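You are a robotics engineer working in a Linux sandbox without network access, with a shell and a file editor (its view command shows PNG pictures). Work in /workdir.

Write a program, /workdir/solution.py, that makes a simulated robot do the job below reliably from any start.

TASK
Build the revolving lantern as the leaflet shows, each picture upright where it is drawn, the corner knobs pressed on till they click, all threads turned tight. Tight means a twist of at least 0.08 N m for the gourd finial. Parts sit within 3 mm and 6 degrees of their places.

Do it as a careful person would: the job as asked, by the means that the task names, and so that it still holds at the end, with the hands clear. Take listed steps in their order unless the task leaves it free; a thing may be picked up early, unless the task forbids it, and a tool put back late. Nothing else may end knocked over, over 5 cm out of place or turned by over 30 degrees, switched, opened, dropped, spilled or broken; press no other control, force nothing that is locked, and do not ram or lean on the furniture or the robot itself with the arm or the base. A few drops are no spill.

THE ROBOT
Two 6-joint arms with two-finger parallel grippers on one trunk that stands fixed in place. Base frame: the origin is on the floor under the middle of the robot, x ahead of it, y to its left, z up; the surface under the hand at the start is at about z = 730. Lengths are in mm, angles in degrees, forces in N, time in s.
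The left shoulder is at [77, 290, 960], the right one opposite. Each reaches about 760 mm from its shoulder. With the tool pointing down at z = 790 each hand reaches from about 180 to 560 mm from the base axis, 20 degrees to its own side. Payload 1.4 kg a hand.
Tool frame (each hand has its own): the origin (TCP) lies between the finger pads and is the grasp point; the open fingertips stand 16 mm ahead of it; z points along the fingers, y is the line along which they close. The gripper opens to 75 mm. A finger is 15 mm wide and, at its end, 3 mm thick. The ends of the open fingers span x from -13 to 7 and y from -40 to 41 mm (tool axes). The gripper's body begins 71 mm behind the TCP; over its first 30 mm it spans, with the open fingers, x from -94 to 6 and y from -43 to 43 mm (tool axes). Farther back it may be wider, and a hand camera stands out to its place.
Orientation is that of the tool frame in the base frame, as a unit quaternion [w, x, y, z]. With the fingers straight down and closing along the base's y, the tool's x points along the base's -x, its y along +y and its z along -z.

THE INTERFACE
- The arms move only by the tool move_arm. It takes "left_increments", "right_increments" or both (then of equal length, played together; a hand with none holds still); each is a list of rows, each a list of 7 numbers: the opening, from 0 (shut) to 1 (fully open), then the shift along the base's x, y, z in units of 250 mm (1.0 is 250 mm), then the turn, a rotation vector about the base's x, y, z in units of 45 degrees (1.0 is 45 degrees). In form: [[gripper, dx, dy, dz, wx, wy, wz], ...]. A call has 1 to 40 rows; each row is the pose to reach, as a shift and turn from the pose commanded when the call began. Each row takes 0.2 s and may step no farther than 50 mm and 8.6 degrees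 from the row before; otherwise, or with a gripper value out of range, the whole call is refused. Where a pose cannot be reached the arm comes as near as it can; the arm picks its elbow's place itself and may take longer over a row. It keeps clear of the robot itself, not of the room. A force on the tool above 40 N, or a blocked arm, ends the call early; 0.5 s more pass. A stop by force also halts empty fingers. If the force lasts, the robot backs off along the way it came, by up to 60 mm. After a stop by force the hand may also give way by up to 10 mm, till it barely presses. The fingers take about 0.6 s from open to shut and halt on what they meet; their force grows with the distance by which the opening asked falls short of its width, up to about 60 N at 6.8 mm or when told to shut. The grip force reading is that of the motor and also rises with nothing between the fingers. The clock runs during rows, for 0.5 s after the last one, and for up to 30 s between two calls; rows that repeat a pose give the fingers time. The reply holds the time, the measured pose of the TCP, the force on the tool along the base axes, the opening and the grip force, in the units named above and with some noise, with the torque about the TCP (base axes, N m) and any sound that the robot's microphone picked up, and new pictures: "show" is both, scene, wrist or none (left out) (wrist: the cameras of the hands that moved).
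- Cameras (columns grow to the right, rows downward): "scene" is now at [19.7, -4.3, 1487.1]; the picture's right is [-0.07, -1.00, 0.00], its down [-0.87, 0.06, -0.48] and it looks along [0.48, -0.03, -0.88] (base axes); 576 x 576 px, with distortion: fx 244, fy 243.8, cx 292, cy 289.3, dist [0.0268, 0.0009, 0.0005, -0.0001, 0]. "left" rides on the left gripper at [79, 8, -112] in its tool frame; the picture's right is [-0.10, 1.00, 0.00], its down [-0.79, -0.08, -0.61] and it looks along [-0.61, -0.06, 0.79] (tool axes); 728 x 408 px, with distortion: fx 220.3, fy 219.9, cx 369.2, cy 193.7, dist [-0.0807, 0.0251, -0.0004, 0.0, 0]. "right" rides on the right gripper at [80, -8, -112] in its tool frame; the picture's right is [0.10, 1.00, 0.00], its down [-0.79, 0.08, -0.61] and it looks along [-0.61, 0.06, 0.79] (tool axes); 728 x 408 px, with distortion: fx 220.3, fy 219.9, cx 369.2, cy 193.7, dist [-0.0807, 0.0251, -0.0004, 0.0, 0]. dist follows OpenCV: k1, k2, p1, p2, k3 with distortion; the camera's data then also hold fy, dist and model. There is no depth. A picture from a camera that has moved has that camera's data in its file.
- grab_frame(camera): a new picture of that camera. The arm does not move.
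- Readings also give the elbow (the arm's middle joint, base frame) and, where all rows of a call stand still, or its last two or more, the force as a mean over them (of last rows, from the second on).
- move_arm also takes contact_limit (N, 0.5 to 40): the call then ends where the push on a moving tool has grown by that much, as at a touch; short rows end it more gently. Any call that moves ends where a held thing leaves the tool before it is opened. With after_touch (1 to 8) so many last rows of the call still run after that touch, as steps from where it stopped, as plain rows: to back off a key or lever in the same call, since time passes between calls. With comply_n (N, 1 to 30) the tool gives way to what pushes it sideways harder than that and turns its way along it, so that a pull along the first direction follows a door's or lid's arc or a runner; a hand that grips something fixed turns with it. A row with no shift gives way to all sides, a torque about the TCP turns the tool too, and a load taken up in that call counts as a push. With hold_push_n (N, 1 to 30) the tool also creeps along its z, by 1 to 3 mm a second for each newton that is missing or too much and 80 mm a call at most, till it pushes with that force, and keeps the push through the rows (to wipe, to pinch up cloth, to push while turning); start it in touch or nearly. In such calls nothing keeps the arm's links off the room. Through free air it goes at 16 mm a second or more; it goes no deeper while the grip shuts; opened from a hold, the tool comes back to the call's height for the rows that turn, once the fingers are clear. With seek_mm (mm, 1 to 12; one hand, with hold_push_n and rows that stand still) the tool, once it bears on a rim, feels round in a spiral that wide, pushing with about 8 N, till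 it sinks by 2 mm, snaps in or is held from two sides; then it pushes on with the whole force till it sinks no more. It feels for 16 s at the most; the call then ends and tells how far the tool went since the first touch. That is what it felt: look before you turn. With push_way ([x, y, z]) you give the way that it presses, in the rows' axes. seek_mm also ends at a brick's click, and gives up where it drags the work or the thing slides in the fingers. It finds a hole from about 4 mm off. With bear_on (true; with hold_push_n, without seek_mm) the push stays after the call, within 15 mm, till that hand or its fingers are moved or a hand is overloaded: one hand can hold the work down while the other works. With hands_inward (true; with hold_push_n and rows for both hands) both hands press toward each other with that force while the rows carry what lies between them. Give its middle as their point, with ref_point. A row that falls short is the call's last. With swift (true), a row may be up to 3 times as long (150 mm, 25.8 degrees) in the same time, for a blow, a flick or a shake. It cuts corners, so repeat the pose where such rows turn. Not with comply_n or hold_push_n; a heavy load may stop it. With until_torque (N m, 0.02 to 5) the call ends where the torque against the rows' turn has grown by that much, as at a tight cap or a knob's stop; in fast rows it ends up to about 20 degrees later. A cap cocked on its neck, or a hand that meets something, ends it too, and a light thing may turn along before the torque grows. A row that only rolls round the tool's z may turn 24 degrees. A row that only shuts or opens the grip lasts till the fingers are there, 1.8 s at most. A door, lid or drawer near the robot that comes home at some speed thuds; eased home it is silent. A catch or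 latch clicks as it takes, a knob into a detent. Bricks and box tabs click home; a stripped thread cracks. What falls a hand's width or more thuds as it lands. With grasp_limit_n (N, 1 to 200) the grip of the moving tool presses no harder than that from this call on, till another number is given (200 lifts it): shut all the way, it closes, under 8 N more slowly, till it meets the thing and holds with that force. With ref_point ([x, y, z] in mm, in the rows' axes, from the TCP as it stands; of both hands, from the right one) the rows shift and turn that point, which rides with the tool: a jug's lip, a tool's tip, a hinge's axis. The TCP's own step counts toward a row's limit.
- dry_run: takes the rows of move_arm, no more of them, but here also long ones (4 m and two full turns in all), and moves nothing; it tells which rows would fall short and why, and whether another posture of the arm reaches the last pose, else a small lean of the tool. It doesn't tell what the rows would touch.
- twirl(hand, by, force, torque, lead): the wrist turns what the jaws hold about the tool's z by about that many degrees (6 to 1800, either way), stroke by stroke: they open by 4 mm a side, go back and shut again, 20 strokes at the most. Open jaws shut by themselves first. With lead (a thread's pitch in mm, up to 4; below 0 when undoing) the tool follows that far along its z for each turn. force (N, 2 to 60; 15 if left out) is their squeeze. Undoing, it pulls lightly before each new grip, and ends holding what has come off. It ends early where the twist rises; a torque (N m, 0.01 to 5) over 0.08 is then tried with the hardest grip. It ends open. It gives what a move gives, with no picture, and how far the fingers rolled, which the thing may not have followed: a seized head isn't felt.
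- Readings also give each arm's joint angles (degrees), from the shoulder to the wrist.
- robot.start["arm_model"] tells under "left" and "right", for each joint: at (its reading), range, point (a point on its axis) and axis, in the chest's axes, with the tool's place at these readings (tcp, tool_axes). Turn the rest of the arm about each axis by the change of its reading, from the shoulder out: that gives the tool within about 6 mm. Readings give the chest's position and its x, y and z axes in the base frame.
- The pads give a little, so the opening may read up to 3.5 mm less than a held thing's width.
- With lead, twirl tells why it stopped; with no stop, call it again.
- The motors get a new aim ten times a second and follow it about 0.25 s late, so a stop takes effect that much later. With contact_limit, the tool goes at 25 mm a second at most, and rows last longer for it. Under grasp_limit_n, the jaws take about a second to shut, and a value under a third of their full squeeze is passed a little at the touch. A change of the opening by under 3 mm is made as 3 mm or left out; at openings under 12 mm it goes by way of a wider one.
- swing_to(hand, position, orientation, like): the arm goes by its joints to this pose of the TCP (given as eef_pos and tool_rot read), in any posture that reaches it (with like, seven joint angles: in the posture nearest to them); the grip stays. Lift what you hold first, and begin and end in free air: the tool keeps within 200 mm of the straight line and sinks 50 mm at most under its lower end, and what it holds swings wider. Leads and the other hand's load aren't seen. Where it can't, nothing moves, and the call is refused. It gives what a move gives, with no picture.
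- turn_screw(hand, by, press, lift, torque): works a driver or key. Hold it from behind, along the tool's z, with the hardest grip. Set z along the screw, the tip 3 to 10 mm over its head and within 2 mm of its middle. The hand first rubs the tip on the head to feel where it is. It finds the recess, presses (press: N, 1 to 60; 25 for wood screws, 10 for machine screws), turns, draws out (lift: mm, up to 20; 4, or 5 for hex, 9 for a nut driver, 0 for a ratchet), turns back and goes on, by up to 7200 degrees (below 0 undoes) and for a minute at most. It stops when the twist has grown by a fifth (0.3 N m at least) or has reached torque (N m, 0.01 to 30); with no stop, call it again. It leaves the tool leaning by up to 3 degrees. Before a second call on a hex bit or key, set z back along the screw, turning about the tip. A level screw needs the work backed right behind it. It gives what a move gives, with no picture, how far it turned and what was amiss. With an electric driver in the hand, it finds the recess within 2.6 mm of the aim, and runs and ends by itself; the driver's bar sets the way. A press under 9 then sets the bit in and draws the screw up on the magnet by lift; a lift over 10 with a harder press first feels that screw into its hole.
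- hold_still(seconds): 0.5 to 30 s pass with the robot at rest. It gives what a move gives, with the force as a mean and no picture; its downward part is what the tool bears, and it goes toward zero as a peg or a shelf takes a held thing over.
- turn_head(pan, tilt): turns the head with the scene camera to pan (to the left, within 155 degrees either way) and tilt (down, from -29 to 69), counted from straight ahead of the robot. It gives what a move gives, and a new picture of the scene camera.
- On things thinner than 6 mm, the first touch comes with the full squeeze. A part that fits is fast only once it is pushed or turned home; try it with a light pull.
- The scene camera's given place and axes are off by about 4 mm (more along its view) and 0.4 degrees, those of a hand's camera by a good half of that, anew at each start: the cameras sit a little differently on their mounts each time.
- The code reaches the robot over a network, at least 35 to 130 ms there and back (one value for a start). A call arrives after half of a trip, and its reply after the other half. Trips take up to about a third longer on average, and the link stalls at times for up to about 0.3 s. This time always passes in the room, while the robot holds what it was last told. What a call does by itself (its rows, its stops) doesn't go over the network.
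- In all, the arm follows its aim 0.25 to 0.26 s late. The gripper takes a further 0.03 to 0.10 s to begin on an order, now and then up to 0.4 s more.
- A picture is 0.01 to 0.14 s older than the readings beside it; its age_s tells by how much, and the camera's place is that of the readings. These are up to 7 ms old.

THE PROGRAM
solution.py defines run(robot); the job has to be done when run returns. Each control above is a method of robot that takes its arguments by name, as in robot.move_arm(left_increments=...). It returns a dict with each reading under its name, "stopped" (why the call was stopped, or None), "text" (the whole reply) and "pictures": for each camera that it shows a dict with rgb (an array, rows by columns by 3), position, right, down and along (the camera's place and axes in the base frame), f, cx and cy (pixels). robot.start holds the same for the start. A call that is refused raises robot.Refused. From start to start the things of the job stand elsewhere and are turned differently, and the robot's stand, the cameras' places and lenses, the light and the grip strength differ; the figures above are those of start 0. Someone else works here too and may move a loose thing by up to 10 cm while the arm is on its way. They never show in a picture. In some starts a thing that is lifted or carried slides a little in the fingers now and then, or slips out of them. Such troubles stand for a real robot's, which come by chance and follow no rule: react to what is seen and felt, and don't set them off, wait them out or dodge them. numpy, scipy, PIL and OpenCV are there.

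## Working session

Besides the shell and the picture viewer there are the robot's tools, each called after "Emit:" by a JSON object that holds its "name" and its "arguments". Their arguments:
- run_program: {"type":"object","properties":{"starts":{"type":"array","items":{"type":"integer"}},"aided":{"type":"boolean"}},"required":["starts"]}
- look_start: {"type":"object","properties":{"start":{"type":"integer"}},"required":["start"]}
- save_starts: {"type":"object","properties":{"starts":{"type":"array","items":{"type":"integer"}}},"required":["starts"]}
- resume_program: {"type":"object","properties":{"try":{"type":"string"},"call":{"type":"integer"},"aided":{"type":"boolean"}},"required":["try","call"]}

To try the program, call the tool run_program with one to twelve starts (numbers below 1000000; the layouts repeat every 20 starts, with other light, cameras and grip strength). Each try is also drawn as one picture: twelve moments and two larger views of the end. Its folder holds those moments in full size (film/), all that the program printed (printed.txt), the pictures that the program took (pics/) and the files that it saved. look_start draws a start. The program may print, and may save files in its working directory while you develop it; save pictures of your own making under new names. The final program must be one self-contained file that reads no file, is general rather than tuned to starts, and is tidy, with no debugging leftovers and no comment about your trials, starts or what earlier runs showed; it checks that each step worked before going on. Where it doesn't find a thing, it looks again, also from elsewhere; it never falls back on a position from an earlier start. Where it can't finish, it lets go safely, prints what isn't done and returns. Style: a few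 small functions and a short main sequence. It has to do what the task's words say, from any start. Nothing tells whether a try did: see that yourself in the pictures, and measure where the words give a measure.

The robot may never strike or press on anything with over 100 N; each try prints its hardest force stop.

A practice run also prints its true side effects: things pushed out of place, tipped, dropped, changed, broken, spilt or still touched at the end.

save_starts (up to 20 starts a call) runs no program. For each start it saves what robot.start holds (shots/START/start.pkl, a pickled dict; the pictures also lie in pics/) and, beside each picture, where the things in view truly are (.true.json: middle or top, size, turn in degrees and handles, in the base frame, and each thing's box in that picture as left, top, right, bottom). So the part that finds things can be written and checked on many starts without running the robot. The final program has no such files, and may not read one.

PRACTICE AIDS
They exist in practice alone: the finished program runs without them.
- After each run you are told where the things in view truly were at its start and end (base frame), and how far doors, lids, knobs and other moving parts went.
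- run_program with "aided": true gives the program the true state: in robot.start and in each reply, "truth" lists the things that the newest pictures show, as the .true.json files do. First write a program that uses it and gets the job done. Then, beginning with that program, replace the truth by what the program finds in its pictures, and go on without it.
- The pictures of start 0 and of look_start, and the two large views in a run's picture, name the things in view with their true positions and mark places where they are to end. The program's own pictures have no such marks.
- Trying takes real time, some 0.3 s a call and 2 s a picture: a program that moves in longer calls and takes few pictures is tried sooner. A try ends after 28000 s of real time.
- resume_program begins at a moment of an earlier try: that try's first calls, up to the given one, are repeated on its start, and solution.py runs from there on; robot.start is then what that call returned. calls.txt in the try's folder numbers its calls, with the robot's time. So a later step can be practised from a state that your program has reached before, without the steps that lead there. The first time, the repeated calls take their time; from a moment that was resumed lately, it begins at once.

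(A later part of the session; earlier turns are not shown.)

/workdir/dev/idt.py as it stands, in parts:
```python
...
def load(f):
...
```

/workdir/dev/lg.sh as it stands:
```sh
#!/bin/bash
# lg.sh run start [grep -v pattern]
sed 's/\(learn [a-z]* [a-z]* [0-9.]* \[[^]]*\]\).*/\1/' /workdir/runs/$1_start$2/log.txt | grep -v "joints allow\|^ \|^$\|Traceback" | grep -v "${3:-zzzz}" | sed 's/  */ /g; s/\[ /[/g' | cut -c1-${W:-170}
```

View /tmp/a.png

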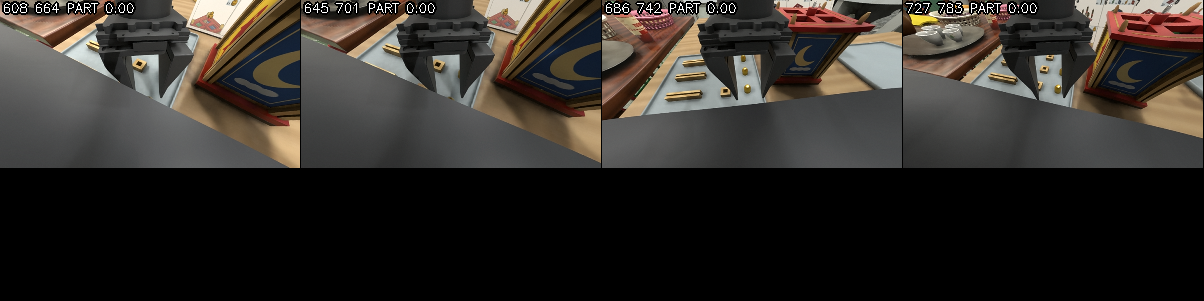

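```bash
cd /workdir/dev; ./lg.sh 040 67 "stops so far: .$\|stoop\|swing\|slip\|site" | awk -F'[[|]' '$2>=483 && $2<=640' | cut -c1-130; python3 - <<'E'
import pickle
T=pickle.load(open('/workdir/runs/040_start67/truth.pkl','rb'));last={}
for c,t,tr in T:
    if 370<=c<=1090:
        for x in tr:
            if x['foot_top_z'][0]>740 and x['foot_top_z'][0]<775 and x['name'] in('bamboo post',) or 'base' in x['name']:
                k=(x['name'],round(x['centre'][0]/60),round(x['centre'][1]/60));v=(x['centre'],x['foot_top_z'],x['tilt'])
                if k not in last or abs(last[k][2]-v[2])>=2 or max(abs(a-b) for a,b in zip(last[k][0],v[0]))>=3: print(c,k[0],v);last[k]=v
E
```

```text
[483|953] locate 0.72 [0.03 0.18 1.28 -0.4 -0.02 -0.38]
[483|953] inspect left star panel 0.72 [0.03 0.18 1.28] [-0.4 -0.02 -0.38]
[483|953] ===== lotus panel
[485|953] TEXT dry_run left hand would fall short: row 5, 6, 7 (row 5: the arm would meet the other arm; short by 17.0 mm and 9.0 
[485|953] plan 50 pitch 50 [6.39 0. 120.32] yaws -91 0 [-1.93 37.44 88.81 55.5 41.87 -90.92] cant 0
[487|962] locate 0.67 [-4.57 2.29 0.47 1.43 0.06 1.96]
[488|967] settle [0.87 0.55 0.98]
[489|967] locate 0.64 [-0.04 2.83 -0.42 0.31 -0.03 -0.14]
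[490|970] settle [0.15 -0.85 0.43]
[491|973] gripped lotus panel 2.5 30.0 [-0.54 -0.05 0.63]
[495|980] lookout 0.11 7 False [86.72 -240.19 172.9 ]
[498|989] over [2.66 1.59 155.36]
[499|995] lower [0 0 133] lag [-0.33 1.19 -1.33] [0.21 0.32 0.1 ] [3.9, -9.2, 2.8]
[501|995] hover [0.49 1.36 131.31]
[502|1001] lower [0. 0. 120.] lag [3.27 -0.76 7.11] [-0.43 -0.65 0.23] [2.7, -8.6, 4.6]
[504|1001] END True [1.26 -0.65 127.82] [-0.41 -0.98 0.22]
[504|1001] STUCK
[505|1008] lower [0. 0. 120.] lag [5.32 -0.15 7.81] [-0.39 -1.1 0.26] [2.0, -7.9, 4.0]
[507|1008] END True [6.9 0.61 126.84] [-0.19 -0.71 0.2 ]
[507|1008] STUCK
[508|1014] lower [0.07 -0.8 120. ] lag [2.9 -1.06 6.88] [-0.56 -0.52 0.16] [2.9, -8.5, 4.2]
[510|1014] END True [1.18 -2.33 127.78] [-0.89 -0.95 0.16]
[510|1014] STUCK
[511|1021] lower [0.69 0.9 120. ] lag [5.25 0.66 7.64] [-0.33 -1.2 0.42] [4.0, -7.7, 3.7]
[513|1021] END True [7.01 2.71 126.72] [-0.13 -0.73 0.3 ]
[513|1021] STUCK
[514|1028] lower [-1.36 -0.24 120. ] lag [0.54 1.58 0.01] [0.27 -0.04 0.14] [3.8, -9.1, 2.4]
[515|1030] lower [-1.36 -0.24 113. ] lag [-0.33 1.38 0.62] [0.31 0.09 -0.05] [2.0, -7.7, 1.8]
[517|1030] entered [-0.98 -0.34 112.68]
[518|1038] lower [-1.36 -0.24 -3. ] lag [0.72 -0.33 4.23] [-0.22 0.04 0.18] [0.3, 0.2, 2.4]
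[520|1038] END True [0.59 0.33 1.3 ] [0.12 -0.22 0.53]
[525|1048] locate 0.84 [0.8 0.72 0.05 0. -0.03 0.37]
[525|1048] inspect right lotus panel 0.84 [0.8 0.72 0.05] [0. -0.03 0.37]
[526|1048] locate 0.76 [0.03 0.05 1.47 -0.13 -0.05 -0.31]
[526|1048] inspect left lotus panel 0.76 [0.03 0.05 1.47] [-0.13 -0.05 -0.31]
[526|1048] ===== roof
[529|1059] plan 9 pitch 30 [-2.77 0. 25.79] yaws 1 0 [-28.9 59.78 67.83 32.06 75.43 -25.62] cant 0
[531|1062] locate 0.3 [7.06 32.67 3.45 0.23 -0.57 0.45]
[531|1062] TROUBLE the roof is not where it was
[560|1104] identify roof [1.3 0.24 0.21]
[560|1104] identify finial [1.12 0.47 0.45]
[560|1104] identify knob [1.45 1.32 1.19 1.08 0.44 0.42]
[562|1104] plan 6 pitch 15 [-0.4 0. 26.21] yaws 2 0 [-16.13 65.36 53.57 52.94 85.14 -16.95] cant 0
[564|1111] locate 0.97 [-0.04 1.15 2.08 -0.21 -0.39 -0.41]
[565|1115] settle [-0.43 0.14 0.66]
[566|1115] locate 0.99 [0.23 -0.36 0.25 -0.07 -0.08 0.08]
[567|1119] settle [0.14 -0.69 1.74]
[568|1120] gripped roof 16.5 43.1 [-0.58 -0.78 -1.19]
[572|1130] lookout 0.05 33 False [87.81 192.83 172.45]
[575|1135] over [8.03 -12.81 53.3 ]
[576|1143] lower [0 0 29] lag [-2.47 2.25 -2.24] [0.07 0.69 0.27] [1.4, -1.4, 1.8]
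[578|1143] hover [-2.47 2.25 26.76]
[579|1151] lower [0 0 29] lag [-0.94 1.18 -0.02] [0.03 0.29 0.28] [0.5, -1.2, 1.4]
[581|1151] hover [-0.94 1.18 28.98]
[582|1159] lower [0. 0. 16.] lag [-0.43 0.27 2.72] [0.32 0.04 0.11] [0.9, -0.7, 3.3]
[583|1161] lower [0. 0. 9.] lag [-0.11 0.45 4.07] [0.19 -0.12 0.17] [0.4, -1.0, 4.1]
[585|1161] END False [-0.11 0.45 13.07] [0.19 -0.12 0.17]
[585|1161] STUCK
[587|1171] lower [0. 0. 16.] lag [-0.8 0.31 0.02] [0.18 0.3 0.03] [0.5, -0.6, 1.4]
[588|1173] lower [0. 0. 9.] lag [-0.41 0.65 4.06] [0.17 0.12 0.09] [2.8, 1.6, 6.2]
[590|1173] END False [-0.41 0.65 13.06] [0.17 0.12 0.09]
[590|1173] STUCK
[592|1182] lower [0.07 -0.8 16. ] lag [-1.32 -0.62 -1.92] [-0.24 0.36 0.05] [-1.1, -1.4, 0.3]
[593|1184] lower [0.07 -0.8 9. ] lag [-0.78 0.13 3.79] [-0.05 0.23 0.08] [0.6, 0.4, 6.2]
[595|1184] END False [-0.71 -0.67 12.79] [-0.05 0.23 0.08]
[595|1184] STUCK
[597|1194] lower [0.69 0.9 16. ] lag [-0.07 0.26 -0.11] [0.02 0.18 0.08] [1.4, -0.8, 0.6]
[598|1195] lower [0.69 0.9 9. ] lag [1.33 0.08 3.9 ] [-0.01 -0.11 -0.08] [1.6, 0.7, 4.7]
[600|1195] END False [2.02 0.98 12.9 ] [-0.01 -0.11 -0.08]
[600|1195] STUCK
[602|1205] lower [-1.36 -0.24 16. ] lag [-0.06 0.34 0.15] [0.03 0.1 -0.27] [0.7, -0.2, 1.1]
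[603|1207] lower [-1.36 -0.24 9. ] lag [0.26 0.02 3.92] [-0.12 0.3 -0.15] [1.7, 1.9, 5.7]
[605|1207] END False [-1.11 -0.22 12.92] [-0.12 0.3 -0.15]
[605|1207] STUCK
[607|1216] lower [1.35 -0.86 16. ] lag [-1.53 -0.33 -2.38] [-0.3 0.34 -0.28] [-2.3, -1.8, 0.5]
[608|1218] lower [1.35 -0.86 9. ] lag [1.09 1.57 3.94] [0.16 -0.2 -0.21] [3.1, 2.9, 4.0]
[610|1218] END False [2.44 0.71 12.94] [0.16 -0.2 -0.21]
[610|1218] STUCK
[612|1227] lower [-0.46 1.73 16. ] lag [-0.27 0.29 0.33] [-0.18 0.02 0.09] [1.4, -0.4, 2.3]
[613|1229] lower [-0.46 1.73 9. ] lag [0.08 -0.25 4.04] [-0.1 0.07 -0.14] [1.4, 1.0, 5.5]
[615|1229] END False [-0.39 1.48 13.04] [-0.1 0.07 -0.14]
[615|1229] STUCK
[617|1238] lower [-0.9 -1.74 16. ] lag [-0.78 -0.17 -0.51] [-0.08 0.05 -0.26] [1.1, -1.0, 1.8]
[618|1240] lower [-0.9 -1.74 9. ] lag [-0.32 -0.58 4.1 ] [-0.23 0.18 -0.14] [0.6, 0.4, 4.9]
[620|1240] END False [-1.22 -2.32 13.1 ] [-0.23 0.18 -0.14]
[620|1240] STUCK
[622|1250] lower [1.99 0.72 16. ] lag [-0.87 -0.13 -0.98] [-0.06 0.29 -0.02] [0.5, 0.4, 1.2]
[623|1252] lower [1.99 0.72 9. ] lag [1.81 -1.04 3.52] [-0.26 -0.21 0.04] [0.2, 1.4, 4.7]
[625|1252] END False [3.8 -0.31 12.52] [-0.26 -0.21 0.04]
[625|1252] STUCK
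[627|1262] lower [-2.09 0.87 16. ] lag [0.29 0.06 0.35] [-0.11 0.41 0.06] [0.7, -0.6, 2.3]
[628|1264] lower [-2.09 0.87 9. ] lag [0.19 -0.22 3.36] [-0.05 0.2 -0.04] [5.7, 3.3, 2.0]
[630|1264] END False [-1.9 0.65 12.36] [-0.05 0.2 -0.04]
[630|1264] STUCK
[632|1274] lower [1.01 -2.18 16. ] lag [0.35 -0.86 -0.6 ] [-0.23 0.32 -0.37] [0.6, -0.1, 1.7]
[633|1276] lower [1.01 -2.18 9. ] lag [0.54 0.21 3.32] [0.18 0.05 -0.03] [5.4, 4.0, 2.4]
[635|1276] END False [1.55 -1.96 12.32] [0.18 0.05 -0.03]
[635|1276] STUCK
[637|1285] lower [0.76 2.41 16. ] lag [0.11 0.05 -0.14] [-0.14 0.21 -0.14] [0.6, -1.8, 1.3]
[638|1287] lower [0.76 2.41 9. ] lag [0.16 -0.14 3.73] [-0.08 0.09 -0.18] [2.8, 1.1, 2.6]
[640|1287] END False [0.92 2.27 12.73] [-0.08 0.09 -0.18]
[640|1287] STUCK
370 lantern base ([346.0, -91.0, 742.0], [730.0, 754.0], 0)
370 bamboo post ([400.0, -157.0, 822.0], [742.0, 902.0], 0)
370 bamboo post ([280.0, -144.0, 822.0], [742.0, 902.0], 0)
370 bamboo post ([413.0, -38.0, 822.0], [742.0, 902.0], 0)
370 bamboo post ([294.0, -25.0, 822.0], [742.0, 902.0], 0)
398 bamboo post ([279.0, -150.0, 822.0], [742.0, 903.0], 5)
398 bamboo post ([294.0, -18.0, 822.0], [742.0, 903.0], 5)
399 bamboo post ([279.0, -151.0, 823.0], [742.0, 903.0], 5)
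401 bamboo post ([280.0, -143.0, 822.0], [742.0, 902.0], 0)
401 bamboo post ([293.0, -24.0, 822.0], [742.0, 902.0], 0)
469 bamboo post ([400.0, -160.0, 822.0], [742.0, 903.0], 3)
473 bamboo post ([399.0, -157.0, 822.0], [742.0, 902.0], 0)
503 bamboo post ([283.0, -146.0, 822.0], [742.0, 903.0], 3)
506 bamboo post ([403.0, -159.0, 822.0], [742.0, 903.0], 3)
506 bamboo post ([280.0, -144.0, 822.0], [742.0, 902.0], 0)
506 bamboo post ([415.0, -38.0, 822.0], [742.0, 903.0], 2)
509 bamboo post ([400.0, -157.0, 822.0], [742.0, 902.0], 1)
509 bamboo post ([282.0, -147.0, 822.0], [742.0, 903.0], 3)
509 bamboo post ([413.0, -37.0, 822.0], [742.0, 902.0], 0)
512 bamboo post ([403.0, -159.0, 822.0], [742.0, 903.0], 3)
512 bamboo post ([280.0, -144.0, 822.0], [742.0, 902.0], 0)
512 bamboo post ([415.0, -38.0, 822.0], [742.0, 903.0], 2)
516 bamboo post ([399.0, -157.0, 822.0], [742.0, 902.0], 0)
516 bamboo post ([413.0, -37.0, 822.0], [742.0, 902.0], 0)
574 lantern base ([353.0, -72.0, 767.0], [727.0, 807.0], 23)
574 bamboo post ([411.0, 23.0, 815.0], [741.0, 890.0], 30)
574 bamboo post ([282.0, 21.0, 816.0], [741.0, 891.0], 30)
575 lantern base ([353.0, -83.0, 742.0], [730.0, 754.0], 0)
575 bamboo post ([413.0, -143.0, 822.0], [742.0, 902.0], 0)
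575 bamboo post ([292.0, -142.0, 822.0], [742.0, 902.0], 0)
575 bamboo post ([413.0, -23.0, 822.0], [742.0, 902.0], 0)
575 bamboo post ([293.0, -22.0, 822.0], [742.0, 902.0], 0)
671 bamboo post ([415.0, -142.0, 822.0], [742.0, 903.0], 2)
677 bamboo post ([415.0, -22.0, 822.0], [742.0, 903.0], 2)
701 bamboo post ([417.0, -142.0, 822.0], [742.0, 903.0], 4)
706 bamboo post ([413.0, -143.0, 822.0], [742.0, 902.0], 0)
711 bamboo post ([415.0, -142.0, 822.0], [742.0, 903.0], 2)
726 bamboo post ([417.0, -142.0, 822.0], [742.0, 903.0], 4)
731 bamboo post ([413.0, -143.0, 822.0], [742.0, 902.0], 0)
731 bamboo post ([413.0, -23.0, 822.0], [742.0, 902.0], 0)
752 bamboo post ([418.0, -142.0, 823.0], [742.0, 903.0], 5)
752 bamboo post ([297.0, -141.0, 822.0], [742.0, 903.0], 3)
752 bamboo post ([418.0, -22.0, 822.0], [742.0, 903.0], 4)
752 bamboo post ([296.0, -21.0, 822.0], [742.0, 903.0], 2)
757 bamboo post ([413.0, -143.0, 822.0], [742.0, 902.0], 0)
757 bamboo post ([293.0, -142.0, 822.0], [742.0, 902.0], 0)
757 bamboo post ([413.0, -23.0, 822.0], [742.0, 902.0], 0)
757 bamboo post ([293.0, -22.0, 822.0], [742.0, 902.0], 0)
767 bamboo post ([415.0, -143.0, 822.0], [742.0, 903.0], 2)
767 bamboo post ([417.0, -22.0, 822.0], [742.0, 903.0], 3)
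773 bamboo post ([417.0, -142.0, 822.0], [742.0, 903.0], 4)
776 bamboo post ([415.0, -142.0, 822.0], [742.0, 903.0], 2)
776 bamboo post ([414.0, -23.0, 822.0], [742.0, 902.0], 1)
779 bamboo post ([417.0, -21.0, 822.0], [742.0, 903.0], 3)
818 bamboo post ([412.0, -143.0, 822.0], [742.0, 902.0], 0)
818 bamboo post ([413.0, -23.0, 822.0], [742.0, 902.0], 0)
830 bamboo post ([414.0, -142.0, 822.0], [742.0, 903.0], 2)
834 bamboo post ([415.0, -23.0, 822.0], [742.0, 902.0], 2)
875 bamboo post ([413.0, -143.0, 822.0], [742.0, 902.0], 0)
875 bamboo post ([413.0, -23.0, 822.0], [742.0, 902.0], 0)
881 bamboo post ([415.0, -141.0, 822.0], [742.0, 903.0], 2)
881 bamboo post ([295.0, -140.0, 822.0], [742.0, 903.0], 2)
881 bamboo post ([415.0, -21.0, 822.0], [742.0, 903.0], 2)
881 bamboo post ([296.0, -20.0, 822.0], [742.0, 903.0], 2)
884 bamboo post ([293.0, -142.0, 822.0], [742.0, 902.0], 0)
884 bamboo post ([293.0, -22.0, 822.0], [742.0, 902.0], 0)
892 bamboo post ([293.0, -140.0, 822.0], [742.0, 902.0], 2)
892 bamboo post ([295.0, -20.0, 822.0], [742.0, 903.0], 2)
898 bamboo post ([412.0, -143.0, 822.0], [742.0, 902.0], 0)
898 bamboo post ([292.0, -142.0, 822.0], [742.0, 902.0], 0)
898 bamboo post ([414.0, -23.0, 822.0], [742.0, 902.0], 0)
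898 bamboo post ([293.0, -22.0, 822.0], [742.0, 902.0], 0)
923 bamboo post ([295.0, -24.0, 822.0], [742.0, 903.0], 2)
935 bamboo post ([294.0, -23.0, 822.0], [742.0, 902.0], 0)
```

```bash
cd /workdir/dev; grep "^\[\(56[5-9]\|57[0-8]\)|" ../runs/040_start67/log.txt | cut -c1-230; grep -n "^ *\(56[89]\|57[0-6]\)" ../runs/040_start67/calls.txt | cut -c1-200; python3 tf.py 040_start67 570,574,575,577 1
```

```text
[565|1115]    stoop [ 0.87  2.85  0.87 -4.92  2.42  2.35] [ 0.06  0.04  0.08 -0.25  0.25  0.31] [ 0.27  1.19  0.59 -0.55  0.58  0.48] [-16.17  60.92  56.86  53.64  85.16 -16.61]
[565|1115] settle [-0.43  0.14  0.66]
[566|1115] locate 0.99 [ 0.23 -0.36  0.25 -0.07 -0.08  0.08]
[567|1119]    stoop [ 0.81  2.62  1.29 -5.47  1.91  0.87] [ 0.15  0.18  0.05 -0.13  0.24 -0.01] [ 0.29  1.2   0.62 -0.63  0.67  0.59] [-15.99  64.47  55.15  51.78  85.42 -16.41]
[567|1119] settle [ 0.14 -0.69  1.74]
[568|1120] gripped roof 16.5 43.1 [-0.58 -0.78 -1.19]
[570|1123] learn right slip 0.99 [-0.03  0.16 -0.23 -0.19  0.17  0.08] 0.99 [ 0.04  0.4  -0.44 -5.6   0.31 -1.08  0.22 -0.54 -0.1 ]
[571|1123] swing left 22 104 0 17
[572|1130] lookout 0.05 33 False [ 87.81 192.83 172.45]
[572|1130] swing right 14 16 888 20
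[574|1135] learn right slip 0.18 [ 2.13  0.21  2.79 -0.2   4.9  -1.  ] -1.35 [ 0.04  0.4  -0.44 -5.6   0.31 -1.08  0.22 -0.54 -0.1 ]
[574|1135] learn right slip 0.22 [ 6.21 -0.97  4.   -0.49  6.   -0.37] -0.04 [ 0.04  0.4  -0.44 -5.6   0.31 -1.08  0.22 -0.54 -0.1 ]
[574|1135] learn right site 0.1 [345.42 -90.28  -7.49] 0.1 [ 0.04  0.43 -0.49 -5.58  0.3  -1.06  0.29 -0.58 -0.14]
[575|1135] learn left site 0.59 [347.29 -87.57  -4.61] 0.59 [-0.06  0.6   0.18  1.94 -2.14 -3.94 -4.41 -0.63  1.01]
[575|1135] learn right slip 0.17 [-2.62 -0.04  1.41 -0.09 -3.88 -0.03] -0.15 [ 0.05  0.4  -0.54 -5.53  0.32 -0.98  0.39 -0.72 -0.03]
[575|1135] learn right slip 0.3 [-3.75 -0.07  3.53  0.23 -7.63 -0.02] 0.15 [ 0.05  0.38 -0.51 -5.55  0.31 -0.98  0.35 -0.71 -0.01]
[575|1135] over [  8.03 -12.81  53.3 ]
[576|1143]    stoop [ 1.19  1.12  4.86 -5.46  2.5   1.23] [-0.26 -0.44  0.12 -0.22  0.44 -0.08] [ 0.5   1.26  0.24 -0.25  0.26  0.46] [34.07 18.85 91.75 63.57 99.32 41.12]
[576|1143] lower [ 0  0 29] lag [-2.47  2.25 -2.24] [0.07 0.69 0.27] [1.4, -1.4, 1.8]
[577|1143] learn right slip 0.18 [ 2.54  0.33  2.42 -0.25  4.84 -1.07] -1.39 [ 0.04  0.4  -0.44 -5.6   0.31 -1.08  0.22 -0.54 -0.1 ]
[577|1143] learn right slip 0.22 [ 7.26  0.72  2.01 -0.66  5.47 -0.62] -0.27 [ 0.04  0.4  -0.44 -5.6   0.31 -1.08  0.22 -0.54 -0.1 ]
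[577|1143] learn right site 0.18 [344.88 -89.5   -7.02] 0.18 [ 0.05  0.4  -0.43 -5.59  0.3  -1.06  0.25 -0.58 -0.02]
[578|1143] learn left site 0.76 [347.8  -86.38  -3.41] 0.76 [-0.06  0.59  0.18  1.94 -2.13 -3.94 -4.42 -0.63  1.01]
[578|1143] learn right slip 0.17 [ 0.32 -0.09 -0.19 -0.06 -4.55 -0.18] -0.04 [ 0.05  0.39 -0.42 -5.6   0.32 -1.09  0.19 -0.54 -0.05]
[578|1143] learn right slip 0.28 [ -1.52   0.07   2.84  -0.2  -10.46  -0.23] 0.22 [ 0.04  0.42 -0.48 -5.58  0.31 -1.04  0.32 -0.59 -0.1 ]
[578|1143] hover [-2.47  2.25 26.76]
568:568 1120.5 s move_arm
569:569 1122.9 s move_arm
570:570 1123.0 s grab_frame
571:571 1124.8 s dry_run
572:572 1129.5 s move_arm
573:573 1135.1 s move_arm
574:574 1135.2 s grab_frame
575:575 1137.2 s grab_frame
576:576 1143.1 s move_arm
```

View /tmp/a.png

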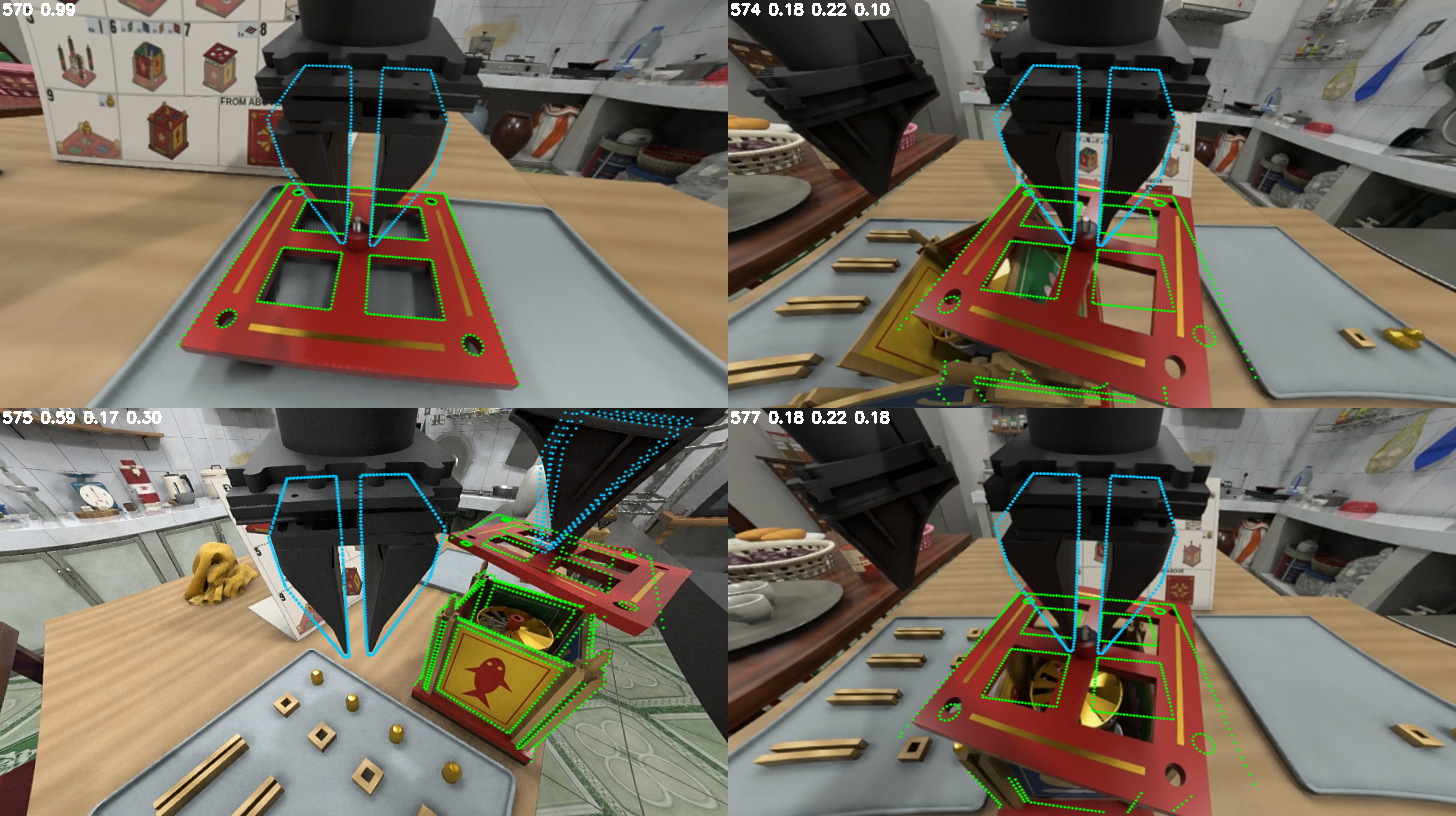

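```bash
cd /workdir/dev; python3 cmp.py 040 65,72 post hover,END | cut -c1-150 | head -70; grep -h "lookout" ../runs/040_start65/log.txt | sed -n 6,9p;  grep -h "lookout" ../runs/040_start72/log.txt | sed -n 6,10p
```

```text
65 250 post hover est [-0.7  0.9 20. ] true [-0.3  0.8 20. ] tilt 0 err [-0.3  0.1  0. ] ll.91 li.88 ri.79 ll.85
65 253 post END est [ 2.7 -3.3 12.4] true [ 2.  -1.9 12. ] tilt 0 err [ 0.7 -1.4  0.4] ll.85 li.87 ri.75 ll.81
65 256 post END est [ 1.2 -2.5 12.1] true [ 1. -2. 12.] tilt 0 err [ 0.2 -0.4  0.1] ll.87 li.91 ri.71 ll.74 ll.74
65 259 post END est [ 2.2 -3.8 12.2] true [ 2.1 -2.9 12. ] tilt 0 err [ 0.1 -0.9  0.2] ll.88 li.91 ri.78 ll.81
65 262 post END est [ 1.3 -1.3 11.6] true [ 0.9 -1.  11. ] tilt 0 err [ 0.4 -0.3  0.6] ll.88 li.83 ri.69 ll.74 ll.76
65 265 post END est [-0.1 -0.   9.4] true [ 0.8 -0.   9. ] tilt 1 err [-0.9  0.   0.4] ll.90 li.95 ri.71 ll.78 ll.79
65 268 post END est [ 3.3 -4.4 12.7] true [ 3.2 -3.8 12. ] tilt 0 err [ 0.1 -0.6  0.7] ll.87 li.86 ri.69 ll.84
65 271 post END est [-2.3  3.4 12.2] true [-0.5  1.8 12. ] tilt 2 err [-1.8  1.5  0.2] ll.91 li.94 ri.72 ll.76 ll.76
65 274 post END est [-0.4 -4.2 12.2] true [ 0.3 -4.1 12. ] tilt 1 err [-0.7 -0.   0.2] ll.85 li.85 ri.76 ll.83
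65 277 post END est [ 2.8 -1.4 11.4] true [ 4.9 -0.5 12. ] tilt 1 err [-2.  -0.9 -0.6] ll.86 li.85 ri.73 ll.83
65 281 post END est [-0.  -0.3  4.2] true [-0.2 -0.2  4. ] tilt 0 err [ 0.2 -0.2  0.2] ll.86 li.93 ri.66 ll.80
65 303 post hover est [ 0.4  0.7 19.5] true [ 0.7  1.3 19. ] tilt 0 err [-0.3 -0.6  0.5] ll.82 li.80 ri.72 ll.88
65 306 post END est [-0.1  1.4 13. ] true [ 0.7  1.3 12. ] tilt 0 err [-0.8  0.   1. ] ll.77 ll.83 li.83 ri.69 ll.84
65 309 post END est [-0.1 -0.5  7.8] true [ 1.  -0.6  7. ] tilt 0 err [-1.1  0.1  0.8] ll.83 li.75 ri.67 ll.76 ll.81
65 312 post END est [ 0.2  1.1 12.7] true [-0.3  1.2 12. ] tilt 1 err [ 0.4 -0.1  0.7] ll.83 li.79 ri.67 ll.81
65 315 post END est [ 1.5  1.7 12.7] true [ 1.7  1.5 12. ] tilt 0 err [-0.2  0.2  0.7] ll.85 li.83 ri.66 ll.76 ll.85
65 318 post END est [-2.6  1.3 12.8] true [-2.3  1.  12. ] tilt 0 err [-0.3  0.3  0.8] ll.81 li.81 ri.68 ll.81
65 323 post END est [-0.  -0.7  0.2] true [ 1.  -0.6  0. ] tilt 1 err [-1.  -0.1  0.2] ll.80 ll.85 li.77 ri.64 ll.81
65 347 post hover est [ 0.   1.  18.2] true [-1.   0.6 17. ] tilt 0 err [1.  0.4 1.2] ll.76 ll.78 li.70 ri.69 ll.84
65 352 post END est [1.2 0.  0.9] true [-0.2  0.2  0. ] tilt 0 err [ 1.3 -0.2  0.9] ll.77 ll.77 li.77 ri.67 ll.79 ll.76
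65 376 post hover est [-1.6  2.4 16.7] true [-1.9  0.9 16. ] tilt 1 err [0.3 1.5 0.7] ll.79 ll.74 li.72 ri.79 ll.79 ll.80
65 379 post hover est [-1.3  1.2 17.9] true [-1.8 -0.1 17. ] tilt 0 err [0.5 1.3 0.9] ll.83 li.73 ri.79 ll.82
65 382 post END est [-0.   2.6 12.5] true [-0.8  0.  12. ] tilt 1 err [0.8 2.5 0.5] ll.78 ll.76 li.71 ri.73 ll.76 ll.77
65 385 post END est [0.1 2.4 4.2] true [-0.6 -1.   4. ] tilt 1 err [0.8 3.4 0.2] ll.78 ll.75 li.72 ri.75 ll.63 ll.74
72 248 post hover est [-5.6  4.6 12.4] true [-3.7  3.4 12. ] tilt 1 err [-1.9  1.2  0.4] ll.81 li.00 ri.76 ll.92
72 251 post hover est [ 2.5 -3.4 23.4] true [ 2.  -1.9 23. ] tilt 1 err [ 0.5 -1.5  0.4] ll.75 ll.78 li.92 ri.80 ll.88
72 254 post hover est [ 0.5 -0.8 17.4] true [ 0.8 -0.  18. ] tilt 0 err [-0.2 -0.7 -0.6] ll.81 li.97 ri.77 ll.89
72 257 post END est [ 1.9 -1.5 13.6] true [ 1.9 -0.9 13. ] tilt 1 err [ 0.  -0.6  0.6] ll.81 li.94 ri.75 ll.91
72 260 post END est [ 0.8 -1.  11.4] true [ 0.8 -0.  11. ] tilt 1 err [ 0.  -0.9  0.4] ll.81 li.97 ri.75 ll.89
72 263 post END est [ 0.5 -2.1 11.7] true [ 0.9 -1.  12. ] tilt 1 err [-0.4 -1.1 -0.3] ll.82 li.97 ri.75 ll.92
72 267 post END est [0.2 0.2 5. ] true [0.6 1.  6. ] tilt 1 err [-0.4 -0.7 -1. ] ll.79 ll.79 li.00 ri.77 ll.83
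72 271 post END est [-2.8  1.4 11.9] true [-2.5  1.6 12. ] tilt 1 err [-0.3 -0.2 -0.1] ll.83 li.00 ri.75 ll.85
72 274 post END est [ 1.4 -2.  12. ] true [ 1.9 -0.9 12. ] tilt 1 err [-0.5 -1.1 -0. ] ll.82 li.00 ri.76 ll.90
72 277 post END est [-3.5  4.3 11.9] true [-1.8  4.7 12. ] tilt 1 err [-1.6 -0.4 -0.1] ll.83 li.00 ri.76 ll.91
72 280 post END est [ 0.1 -0.   9.2] true [-0.2 -0.2  9. ] tilt 0 err [0.4 0.1 0.2] ll.80 ll.79 li.00 ri.75 ll.96
72 283 post END est [ 3.1 -0.2 11.8] true [ 2.6  1.2 12. ] tilt 1 err [ 0.5 -1.4 -0.2] ll.82 li.91 ri.74 ll.90
72 286 post END est [-2.3 -0.7 11.7] true [-2.3  0.6 12. ] tilt 1 err [ 0.  -1.3 -0.3] ll.82 li.00 ri.75 ll.91
72 289 post END est [ 1.2 -1.4 11.2] true [ 0.8 -0.  11. ] tilt 1 err [ 0.4 -1.4  0.2] ll.82 li.00 ri.76 ll.91
72 292 post END est [-0.3  2.7 11.8] true [ 0.3  3.9 12. ] tilt 1 err [-0.6 -1.2 -0.2] ll.83 li.00 ri.78 ll.83
72 295 post END est [-4.1 -0.1 11.7] true [-3.3  0.5 12. ] tilt 1 err [-0.8 -0.6 -0.3] ll.84 li.00 ri.75 ll.93
72 298 post END est [ 3.3 -1.2 11.9] true [ 3.7  0.3 12. ] tilt 1 err [-0.4 -1.5 -0.1] ll.81 li.97 ri.76 ll.92
72 305 post hover est [-2.4  1.5 15.8] true [-2.5  1.6 16. ] tilt 0 err [ 0.1 -0.1 -0.2] ll.86 li.00 ri.77 ll.85
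72 308 post hover est [ 1.3 -0.9 25.6] true [ 0.8 -0.  26. ] tilt 1 err [ 0.5 -0.9 -0.4] ll.77 ll.78 li.97 ri.77 ll.85
72 311 post hover est [-0.1 -1.1 20.7] true [-0.2 -0.2 21. ] tilt 0 err [ 0.1 -0.9 -0.3] ll.85 li.97 ri.76 ll.87
72 316 post END est [-0.  -0.1  0.3] true [-0.2 -0.2  0. ] tilt 0 err [0.2 0.  0.3] ll.80 ll.81 li.00 ri.76 ll.86
72 340 post hover est [ 1.6 -1.3 20.4] true [ 1.  -0.6 20. ] tilt 1 err [ 0.6 -0.7  0.4] ll.86 li.83 ri.79 ll.81
72 343 post hover est [ 0.6 -1.7 22.3] true [ 1.1 -1.6 22. ] tilt 0 err [-0.4 -0.1  0.3] ll.84 li.79 ri.78 ll.88
72 346 post hover est [-0.3  0.7 19.6] true [-0.2  0.2 20. ] tilt 0 err [-0.1  0.5 -0.4] ll.86 li.76 ri.77 ll.84
72 349 post END est [-1.2  4.   4.8] true [-0.2  0.2  6. ] tilt 0 err [-1.   3.8 -1.2] ll.83 li.79 ri.74 ll.68 ll.82
72 374 post hover est [ 0.6  0.  20.4] true [ 0.2 -0.2 20. ] tilt 0 err [0.4 0.2 0.4] ll.91 li.75 ri.82 ll.70 ll.70
72 379 post END est [0.6 0.1 0.5] true [ 0.2 -0.2  0. ] tilt 0 err [0.4 0.3 0.5] ll.86 li.75 ri.85 ll.85
72 404 post hover est [-0.3 -0.8 19.3] true [ 0.3 -0.8 19. ] tilt 0 err [-0.6  0.1  0.3] ll.82 li.84 ri.87 ll.89
72 407 post END est [ 0.5  2.3 12.7] true [-1.9  0.9 12. ] tilt 1 err [2.4 1.4 0.7] ll.78 ll.78 li.81 ri.85 ll.66 ll.68
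72 410 post END est [-2.7  2.1 12.8] true [-2.8 -0.2 12. ] tilt 1 err [0.1 2.3 0.8] ll.80 ll.74 li.81 ri.87 ll.86
72 415 post END est [-0.4  0.2  1.6] true [-0.2  0.2  0. ] tilt 0 err [-0.3  0.   1.6] ll.72 ll.71 li.80 ri.86 ll.88
[244|472] lookout 0.16 17 False [  88.71 -247.31  127.9 ]
[297|568] lookout 0.25 26 True [  80.3  -242.91  123.24]
[341|657] lookout 0.38 51 False [  29.49 -145.29  125.15]
[370|714] lookout 0.14 54 False [ -43.44 -144.18  131.87]
[242|503] lookout 0.25 14 False [ -40.71 -240.58  132.18]
[299|632] lookout 0.17 15 True [ -44.36 -236.91  130.66]
[334|723] lookout 0.27 22 False [  85.58 -193.34  125.95]
[368|820] lookout 0.31 44 False [  86.84 -147.93  127.57]
[398|904] lookout 0.15 48 False [ -43.23 -144.01  130.45]
```

```bash
cd /workdir/dev; grep "stoop\|lower\|plan" ../runs/040_start72/log.txt | awk -F'[[|]' '$2>=229 && $2<=316' | sed 's/  */ /g; s/\[ /[/g' | cut -c1-175 | head -44;  grep "stoop\|lower\|plan" ../runs/040_start65/log.txt | awk -F'[[|]' '$2>=229 && $2<=280' | sed 's/  */ /g; s/\[ /[/g' | cut -c1-175 | head -24
```

```text
[232|475] plan 63 pitch 30 [-2.77 0. 131.79] yaws -86 -90 [24.07 -17.11 144.83 36.21 65.93 -59.38] cant 0
[235|488] stoop [4.39 2.65 4.12 -8.83 1.35 4.74] [0.1 -0.21 0.28 -0.02 -0.11 0.12] [0.11 0.76 0.55 -0.65 0.52 0.07] [19.4 -21.01 139.62 48.12 64.83 -64.77]
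[237|492] stoop [3.79 3.62 3.81 -9.69 1.12 4.04] [0.38 -0.34 0.12 -0.12 0.21 0.61] [0.15 0.68 0.65 -0.66 0.48 0.11] [24.99 -16.58 144.35 36.63 66.32 -59.3 ]
[246|517] stoop [1.27 1.08 3.9 -4.69 2.74 1.48] [0.02 -0.38 -0.5 -0.28 0.22 -0.21] [0.43 0.18 1.1 -1.12 0.6 0.62] [48.62 53.43 46.21 57.93 69.88 -45.23]
[246|517] lower [0 0 19] lag [-5.11 4.19 -6.3 ] [0.74 1.03 0.15] [1.9, -1.6, 2.4]
[249|524] stoop [1.09 1.67 2.82 -4.06 2.51 1.95] [-0.17 0.95 -0.9 1.04 -0.1 0.01] [0.43 0.03 0.84 -1.22 0.68 0.55] [48.57 53.42 46.21 57.91 69.79 -45.39]
[249|524] lower [0 0 19] lag [1.93 -3.94 4.87] [-0.75 -0.8 -0.16] [0.6, -1.3, 1.6]
[252|532] stoop [1.09 1.66 2.83 -4.07 2.51 1.95] [-0.09 -0.18 0.08 0.13 -0.14 0.06] [0.37 0.7 0.23 -0.48 0.64 0.56] [48.62 53.45 46.06 57.99 69.76 -45.24]
[252|532] lower [0 0 19] lag [0.48 -0.56 -1.19] [0.07 -0.15 -0.09] [-7.4, 7.7, -4.6]
[255|537] stoop [1.27 1.48 3.16 -4.36 2.74 1.49] [-0.05 0.39 0.68 -0.5 -0.12 0.01] [0.34 0.64 0.25 -0.43 0.6 0.58] [48.68 53.26 49.26 54.99 69.87 -45.19]
[255|537] lower [0. 0. 6.] lag [1.61 -1.85 6.63] [-0.35 -0.46 -0.03] [1.2, 0.2, 2.2]
[258|544] stoop [1.27 1.48 3.15 -4.35 2.74 1.48] [0.07 0.5 0.17 -0.27 0.1 -0.03] [0.34 0.64 0.25 -0.43 0.6 0.58] [48.7 53.4 49.2 54.96 69.79 -45.22]
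[258|544] lower [0. 0. 6.] lag [0.72 -0.84 5.25] [-0.36 -0.18 0.04] [0.4, -0.1, 1.8]
[261|549] stoop [1.27 1.48 3.16 -4.35 2.74 1.48] [0.12 0.68 -0.06 -0.13 0.24 -0.1 ] [0.34 0.64 0.25 -0.43 0.6 0.58] [48.75 53.6 48.86 55.08 69.83 -45.1 ]
[261|549] lower [0.07 -0.8 6. ] lag [0.49 -1.07 5.93] [-0.51 -0.11 0.1 ] [2.5, -0.3, 4.8]
[264|555] stoop [1.27 1.48 3.16 -4.37 2.74 1.49] [0.01 0.36 -0.67 0.55 0.15 -0.16] [0.34 0.64 0.25 -0.43 0.6 0.58] [48.53 53.22 49.51 54.86 69.74 -45.26]
[264|555] lower [0.69 0.9 6. ] lag [-0.47 -0.84 0.34] [-0.27 0.02 0.08] [0.8, -1.0, 1.3]
[265|557] lower [0.69 0.9 -1. ] lag [0.21 0.01 6.69] [-0.21 0.03 0.12] [-1.8, 0.9, 1.4]
[269|567] stoop [1.27 1.51 3.11 -4.33 2.74 1.48] [0.14 0.32 0.55 -0.94 0.31 -0.41] [0.32 0.91 0.19 -0.38 0.58 0.54] [48.72 52.89 49.86 54.65 69.91 -44.91]
[269|567] lower [-1.36 -0.24 6. ] lag [-1.95 0.89 5.09] [-0.11 0.47 0.38] [3.1, -2.4, 6.5]
[272|573] stoop [1.26 1.45 3.21 -4.37 2.74 1.48] [0.09 0.36 0.52 -0.52 0.3 -0.2 ] [0.32 0.91 0.19 -0.38 0.58 0.54] [48.6 53.87 48.34 55.31 69.79 -45.1 ]
[272|573] lower [1.35 -0.86 6. ] lag [-0.08 -1.37 5.82] [-0.44 0.06 0.15] [1.5, -0.6, 4.7]
[275|579] stoop [1.27 1.52 3.09 -4.34 2.74 1.49] [0.34 -0.09 1.58 -1.97 0.52 -0.54] [0.32 0.91 0.19 -0.38 0.58 0.54] [48.57 52.73 50.49 54.33 69.72 -45.24]
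[275|579] lower [-0.46 1.73 6. ] lag [-2.54 2.45 6.09] [0.07 0.96 0.62] [5.9, -3.9, 8.0]
[278|586] stoop [1.27 1.51 3.09 -4.31 2.74 1.47] [0.07 0.45 0.02 -0.33 -0.12 0.05] [0.32 0.91 0.19 -0.38 0.58 0.54] [48.82 53.23 49.58 54.44 69.79 -44.96]
[278|586] lower [-0.9 -1.74 6. ] lag [0.8 1. 3.76] [-0.03 -0.2 0.07] [0.3, -0.2, 1.8]
[281|594] stoop [1.27 1.47 3.16 -4.37 2.75 1.47] [0.03 0.31 0.63 -0.56 -0.04 -0.09] [0.32 0.91 0.19 -0.38 0.58 0.54] [48.35 53.11 49.75 54.38 69.45 -45.29]
[281|594] lower [1.99 0.72 6. ] lag [1.18 -0.88 5.67] [-0.25 -0.23 0.12] [-0.3, -0.5, 2.1]
[284|600] stoop [1.28 1.57 3. -4.29 2.75 1.47] [0.07 0.34 0.51 -0.49 0.26 -0.34] [0.32 0.91 0.19 -0.38 0.58 0.54] [48.71 52.15 51.51 53.5 69.65 -44.93]
[284|600] lower [-2.09 0.87 6. ] lag [-0.3 -1.44 5.57] [-0.41 0.11 0.25] [5.1, -4.3, 5.5]
[287|606] stoop [1.27 1.47 3.16 -4.35 2.75 1.46] [0.11 0.85 -0.54 0.04 0.1 -0.18] [0.32 0.91 0.19 -0.38 0.58 0.54] [48.66 53.66 48.78 54.75 69.59 -45.07]
[287|606] lower [1.01 -2.18 6. ] lag [-0.04 0.37 5.01] [-0.32 -0.07 0.22] [0.4, 0.6, 2.3]
[290|612] stoop [1.28 1.53 3.08 -4.35 2.76 1.48] [0.23 -0.01 1.31 -1.39 0.37 -0.35] [0.32 0.91 0.19 -0.38 0.58 0.54] [48.33 52.41 51.14 53.73 69.38 -45.35]
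[290|612] lower [0.76 2.41 6. ] lag [-0.87 0.6 5.82] [-0.14 0.5 0.4 ] [4.3, -3.5, 6.5]
[293|620] stoop [1.27 1.56 3. -4.28 2.75 1.47] [0.21 0.3 0.7 -1.07 0.42 -0.32] [0.32 0.91 0.19 -0.38 0.58 0.54] [48.86 52.6 50.79 53.72 69.6 -44.92]
[293|620] lower [-2.3 -1.33 6. ] lag [-1.63 0.9 5.7 ] [-0.18 0.51 0.34] [2.5, -0.2, 6.1]
[296|628] stoop [1.27 1.45 3.2 -4.38 2.75 1.47] [-0.02 0.62 0.05 -0.29 -0. -0. ] [0.32 0.91 0.19 -0.38 0.58 0.54] [48.37 53.66 48.86 54.7 69.41 -45.31]
[296|628] lower [2.71 -0.6 6. ] lag [0.26 -0.7 5.64] [-0.28 -0.25 -0.02] [-5.0, 6.1, 0.9]
[303|642] stoop [1.27 1.14 3.77 -4.64 2.75 1.46] [-0.11 0.16 -0.78 0.36 -0.16 -0.2 ] [0.34 0.93 0.25 -0.41 0.58 0.56] [48.5 52.76 47.5 56.8 69.33 -45. ]
[303|642] lower [0 0 19] lag [-1.83 1.42 -2.49] [0.3 0.16 0.13] [2.2, -1.8, 1.9]
[306|649] stoop [1.27 1.12 3.81 -4.65 2.75 1.46] [0.06 0.24 0.86 -0.79 0.06 0.05] [0.31 0.99 -0.26 -0.28 0.52 0.49] [48.54 52.9 47.16 57.04 69.46 -45.05]
[306|649] lower [0 0 19] lag [0.91 -0.76 6.14] [-0.28 -0.19 -0.01] [-0.5, 2.3, 1.5]
[309|659] stoop [1.27 1.12 3.81 -4.65 2.75 1.47] [-0.04 0.18 0.05 -0.04 0.09 0.16] [0.33 1.07 0.32 -0.79 0.54 0.51] [48.53 52.93 47.21 57.05 69.4 -45.14]
[309|659] lower [0 0 19] lag [0.1 -1.05 1.93] [-0.21 -0.15 -0.21] [-1.3, 2.4, 0.7]
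[233|448] plan 21 pitch 40 [-4.25 0. 131.18] yaws -6 0 [16.64 2.7 136.05 5.64 98.18 5.03] cant 0
[236|455] stoop [-1.63 6.75 -1.19 -4.94 -1.55 -1.53] [-0.18 -0.49 -0.34 0.11 -0.01 -0.06] [-0.2 1.24 -0.81 -0.98 -0.43 -0.53] [19.83 -4.26 134.81 15.54 103.68 11.75]
[237|458] stoop [-1.63 6.75 -1.19 -4.94 -1.55 -1.53] [-0.26 -0.18 -0.06 -0.21 -0.23 -0.25] [-0.26 0.98 -0.93 -0.94 -0.43 -0.54] [19.83 -4.1 134.81 15.48 103.68 11.75]
[239|462] stoop [-1.32 6.82 -1.78 -4.83 -1.24 -1.36] [-0.1 -0.25 0.04 0.2 -0.02 -0.16] [-0.35 0.92 -0.95 -1.02 -0.51 -0.63] [18.27 3.91 134.82 6.5 102.6 10.24]
[248|486] stoop [-1.1 1.61 2.71 -3.39 -1.95 1.14] [-0.04 0.54 -0.61 0.13 -0.22 -0.02] [-0.39 0.89 0.47 -0.98 -0.53 0.64] [53.8 53.01 51.87 48.29 118.48 35.58]
[248|486] lower [0 0 19] lag [-0.2 1.29 1.92] [0.05 -0.18 0.09] [-2.4, 2.0, 1.3]
[251|490] stoop [-1.11 1.93 2.12 -3.13 -1.96 1.14] [-0.06 0.06 0.98 -0.41 -0.13 0.07] [-0.4 1.18 0.11 -0.93 -0.61 0.64] [53.53 53.16 54.72 45.44 118.68 35.96]
[251|490] lower [0. 0. 6.] lag [2.29 -3.14 5.94] [-0.4 -0.47 -0.06] [-1.3, -1.1, 3.8]
[254|495] stoop [-1.1 1.94 2.11 -3.12 -1.96 1.14] [-0.23 0.09 1.13 -0.8 -0.37 0.23] [-0.4 1.18 0.11 -0.93 -0.61 0.64] [53.57 53.1 54.95 45.31 118.73 36.03]
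[254|495] lower [0. 0. 6.] lag [1.13 -2.02 6.59] [0.01 -0.52 -0.22] [-0.4, -1.8, 4.7]
[257|501] stoop [-1.11 1.91 2.15 -3.14 -1.96 1.14] [-0.08 0.23 0.63 -0.13 -0.13 0.08] [-0.4 1.18 0.11 -0.93 -0.61 0.64] [53.6 53.49 54.05 46.06 118.87 36.38]
[257|501] lower [0.07 -0.8 6. ] lag [2.19 -3.29 5.93] [-0.47 -0.53 -0.09] [-1.6, -0.1, 4.1]
[260|506] stoop [-1.11 1.94 2.1 -3.12 -1.96 1.14] [-0.25 0.01 1.08 -0.68 -0.36 0.1 ] [-0.4 1.18 0.11 -0.93 -0.61 0.64] [53.44 53.19 54.68 45.63 118.74 36.19]
[260|506] lower [0.69 0.9 6. ] lag [0.99 -2.55 5.7 ] [-0.07 -0.5 -0.15] [0.6, -4.3, 6.3]
[263|511] stoop [-1.11 1.93 2.13 -3.13 -1.96 1.14] [0.12 0.1 0.38 0.02 -0.12 0.45] [-0.4 1.18 0.11 -0.93 -0.61 0.64] [53.74 53.09 54.89 45.53 118.98 36.45]
[263|511] lower [-1.36 -0.24 6. ] lag [3.07 -0.24 3.36] [-0.05 -0.41 -0.17] [0.0, -1.2, 1.7]
[266|516] stoop [-1.1 1.99 1.99 -3.03 -1.94 1.19] [-0.17 0.03 1.11 -0.55 -0.33 0.09] [-0.4 1.18 0.11 -0.93 -0.61 0.64] [53.78 52.88 55.7 44.08 119.59 36.09]
[266|516] lower [1.35 -0.86 6. ] lag [2.12 -3.07 6.37] [-0.25 -0.59 -0.08] [-0.4, -0.7, 4.3]
[269|522] stoop [-1.1 2.04 1.93 -3.02 -1.94 1.18] [-0.15 -0.16 1.35 -0.61 -0.79 0.64] [-0.4 1.18 0.11 -0.93 -0.61 0.64] [53.73 51.85 57.66 43.19 119.61 36.13]
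[269|522] lower [-0.46 1.73 6. ] lag [4.38 -0.71 6.26] [0.35 -0.94 -0.22] [-1.0, -1.6, 6.1]
[272|527] stoop [-1.09 2.18 1.67 -2.83 -1.9 1.31] [-0.22 0.05 0.96 -0.45 -0.59 0.56] [-0.4 1.18 0.11 -0.93 -0.61 0.64] [54.59 50.64 61.07 38.78 121.61 35.86]
[272|527] lower [-0.9 -1.74 6. ] lag [2.61 -1.47 6.08] [0.22 -0.77 -0.31] [0.1, -4.4, 6.0]
[275|532] stoop [-1.24 1.62 2.76 -3.71 -2.2 1.39] [-0.05 -0.19 1.24 -0.17 -0.72 0.02] [-0.4 1.18 0.11 -0.93 -0.61 0.64] [54.3 49.71 63.26 36.57 122. 35.02]
[275|532] lower [1.99 0.72 6. ] lag [5.81 -3.3 6.22] [-0.36 -1. 0.33] [1.1, -3.4, 5.5]
```

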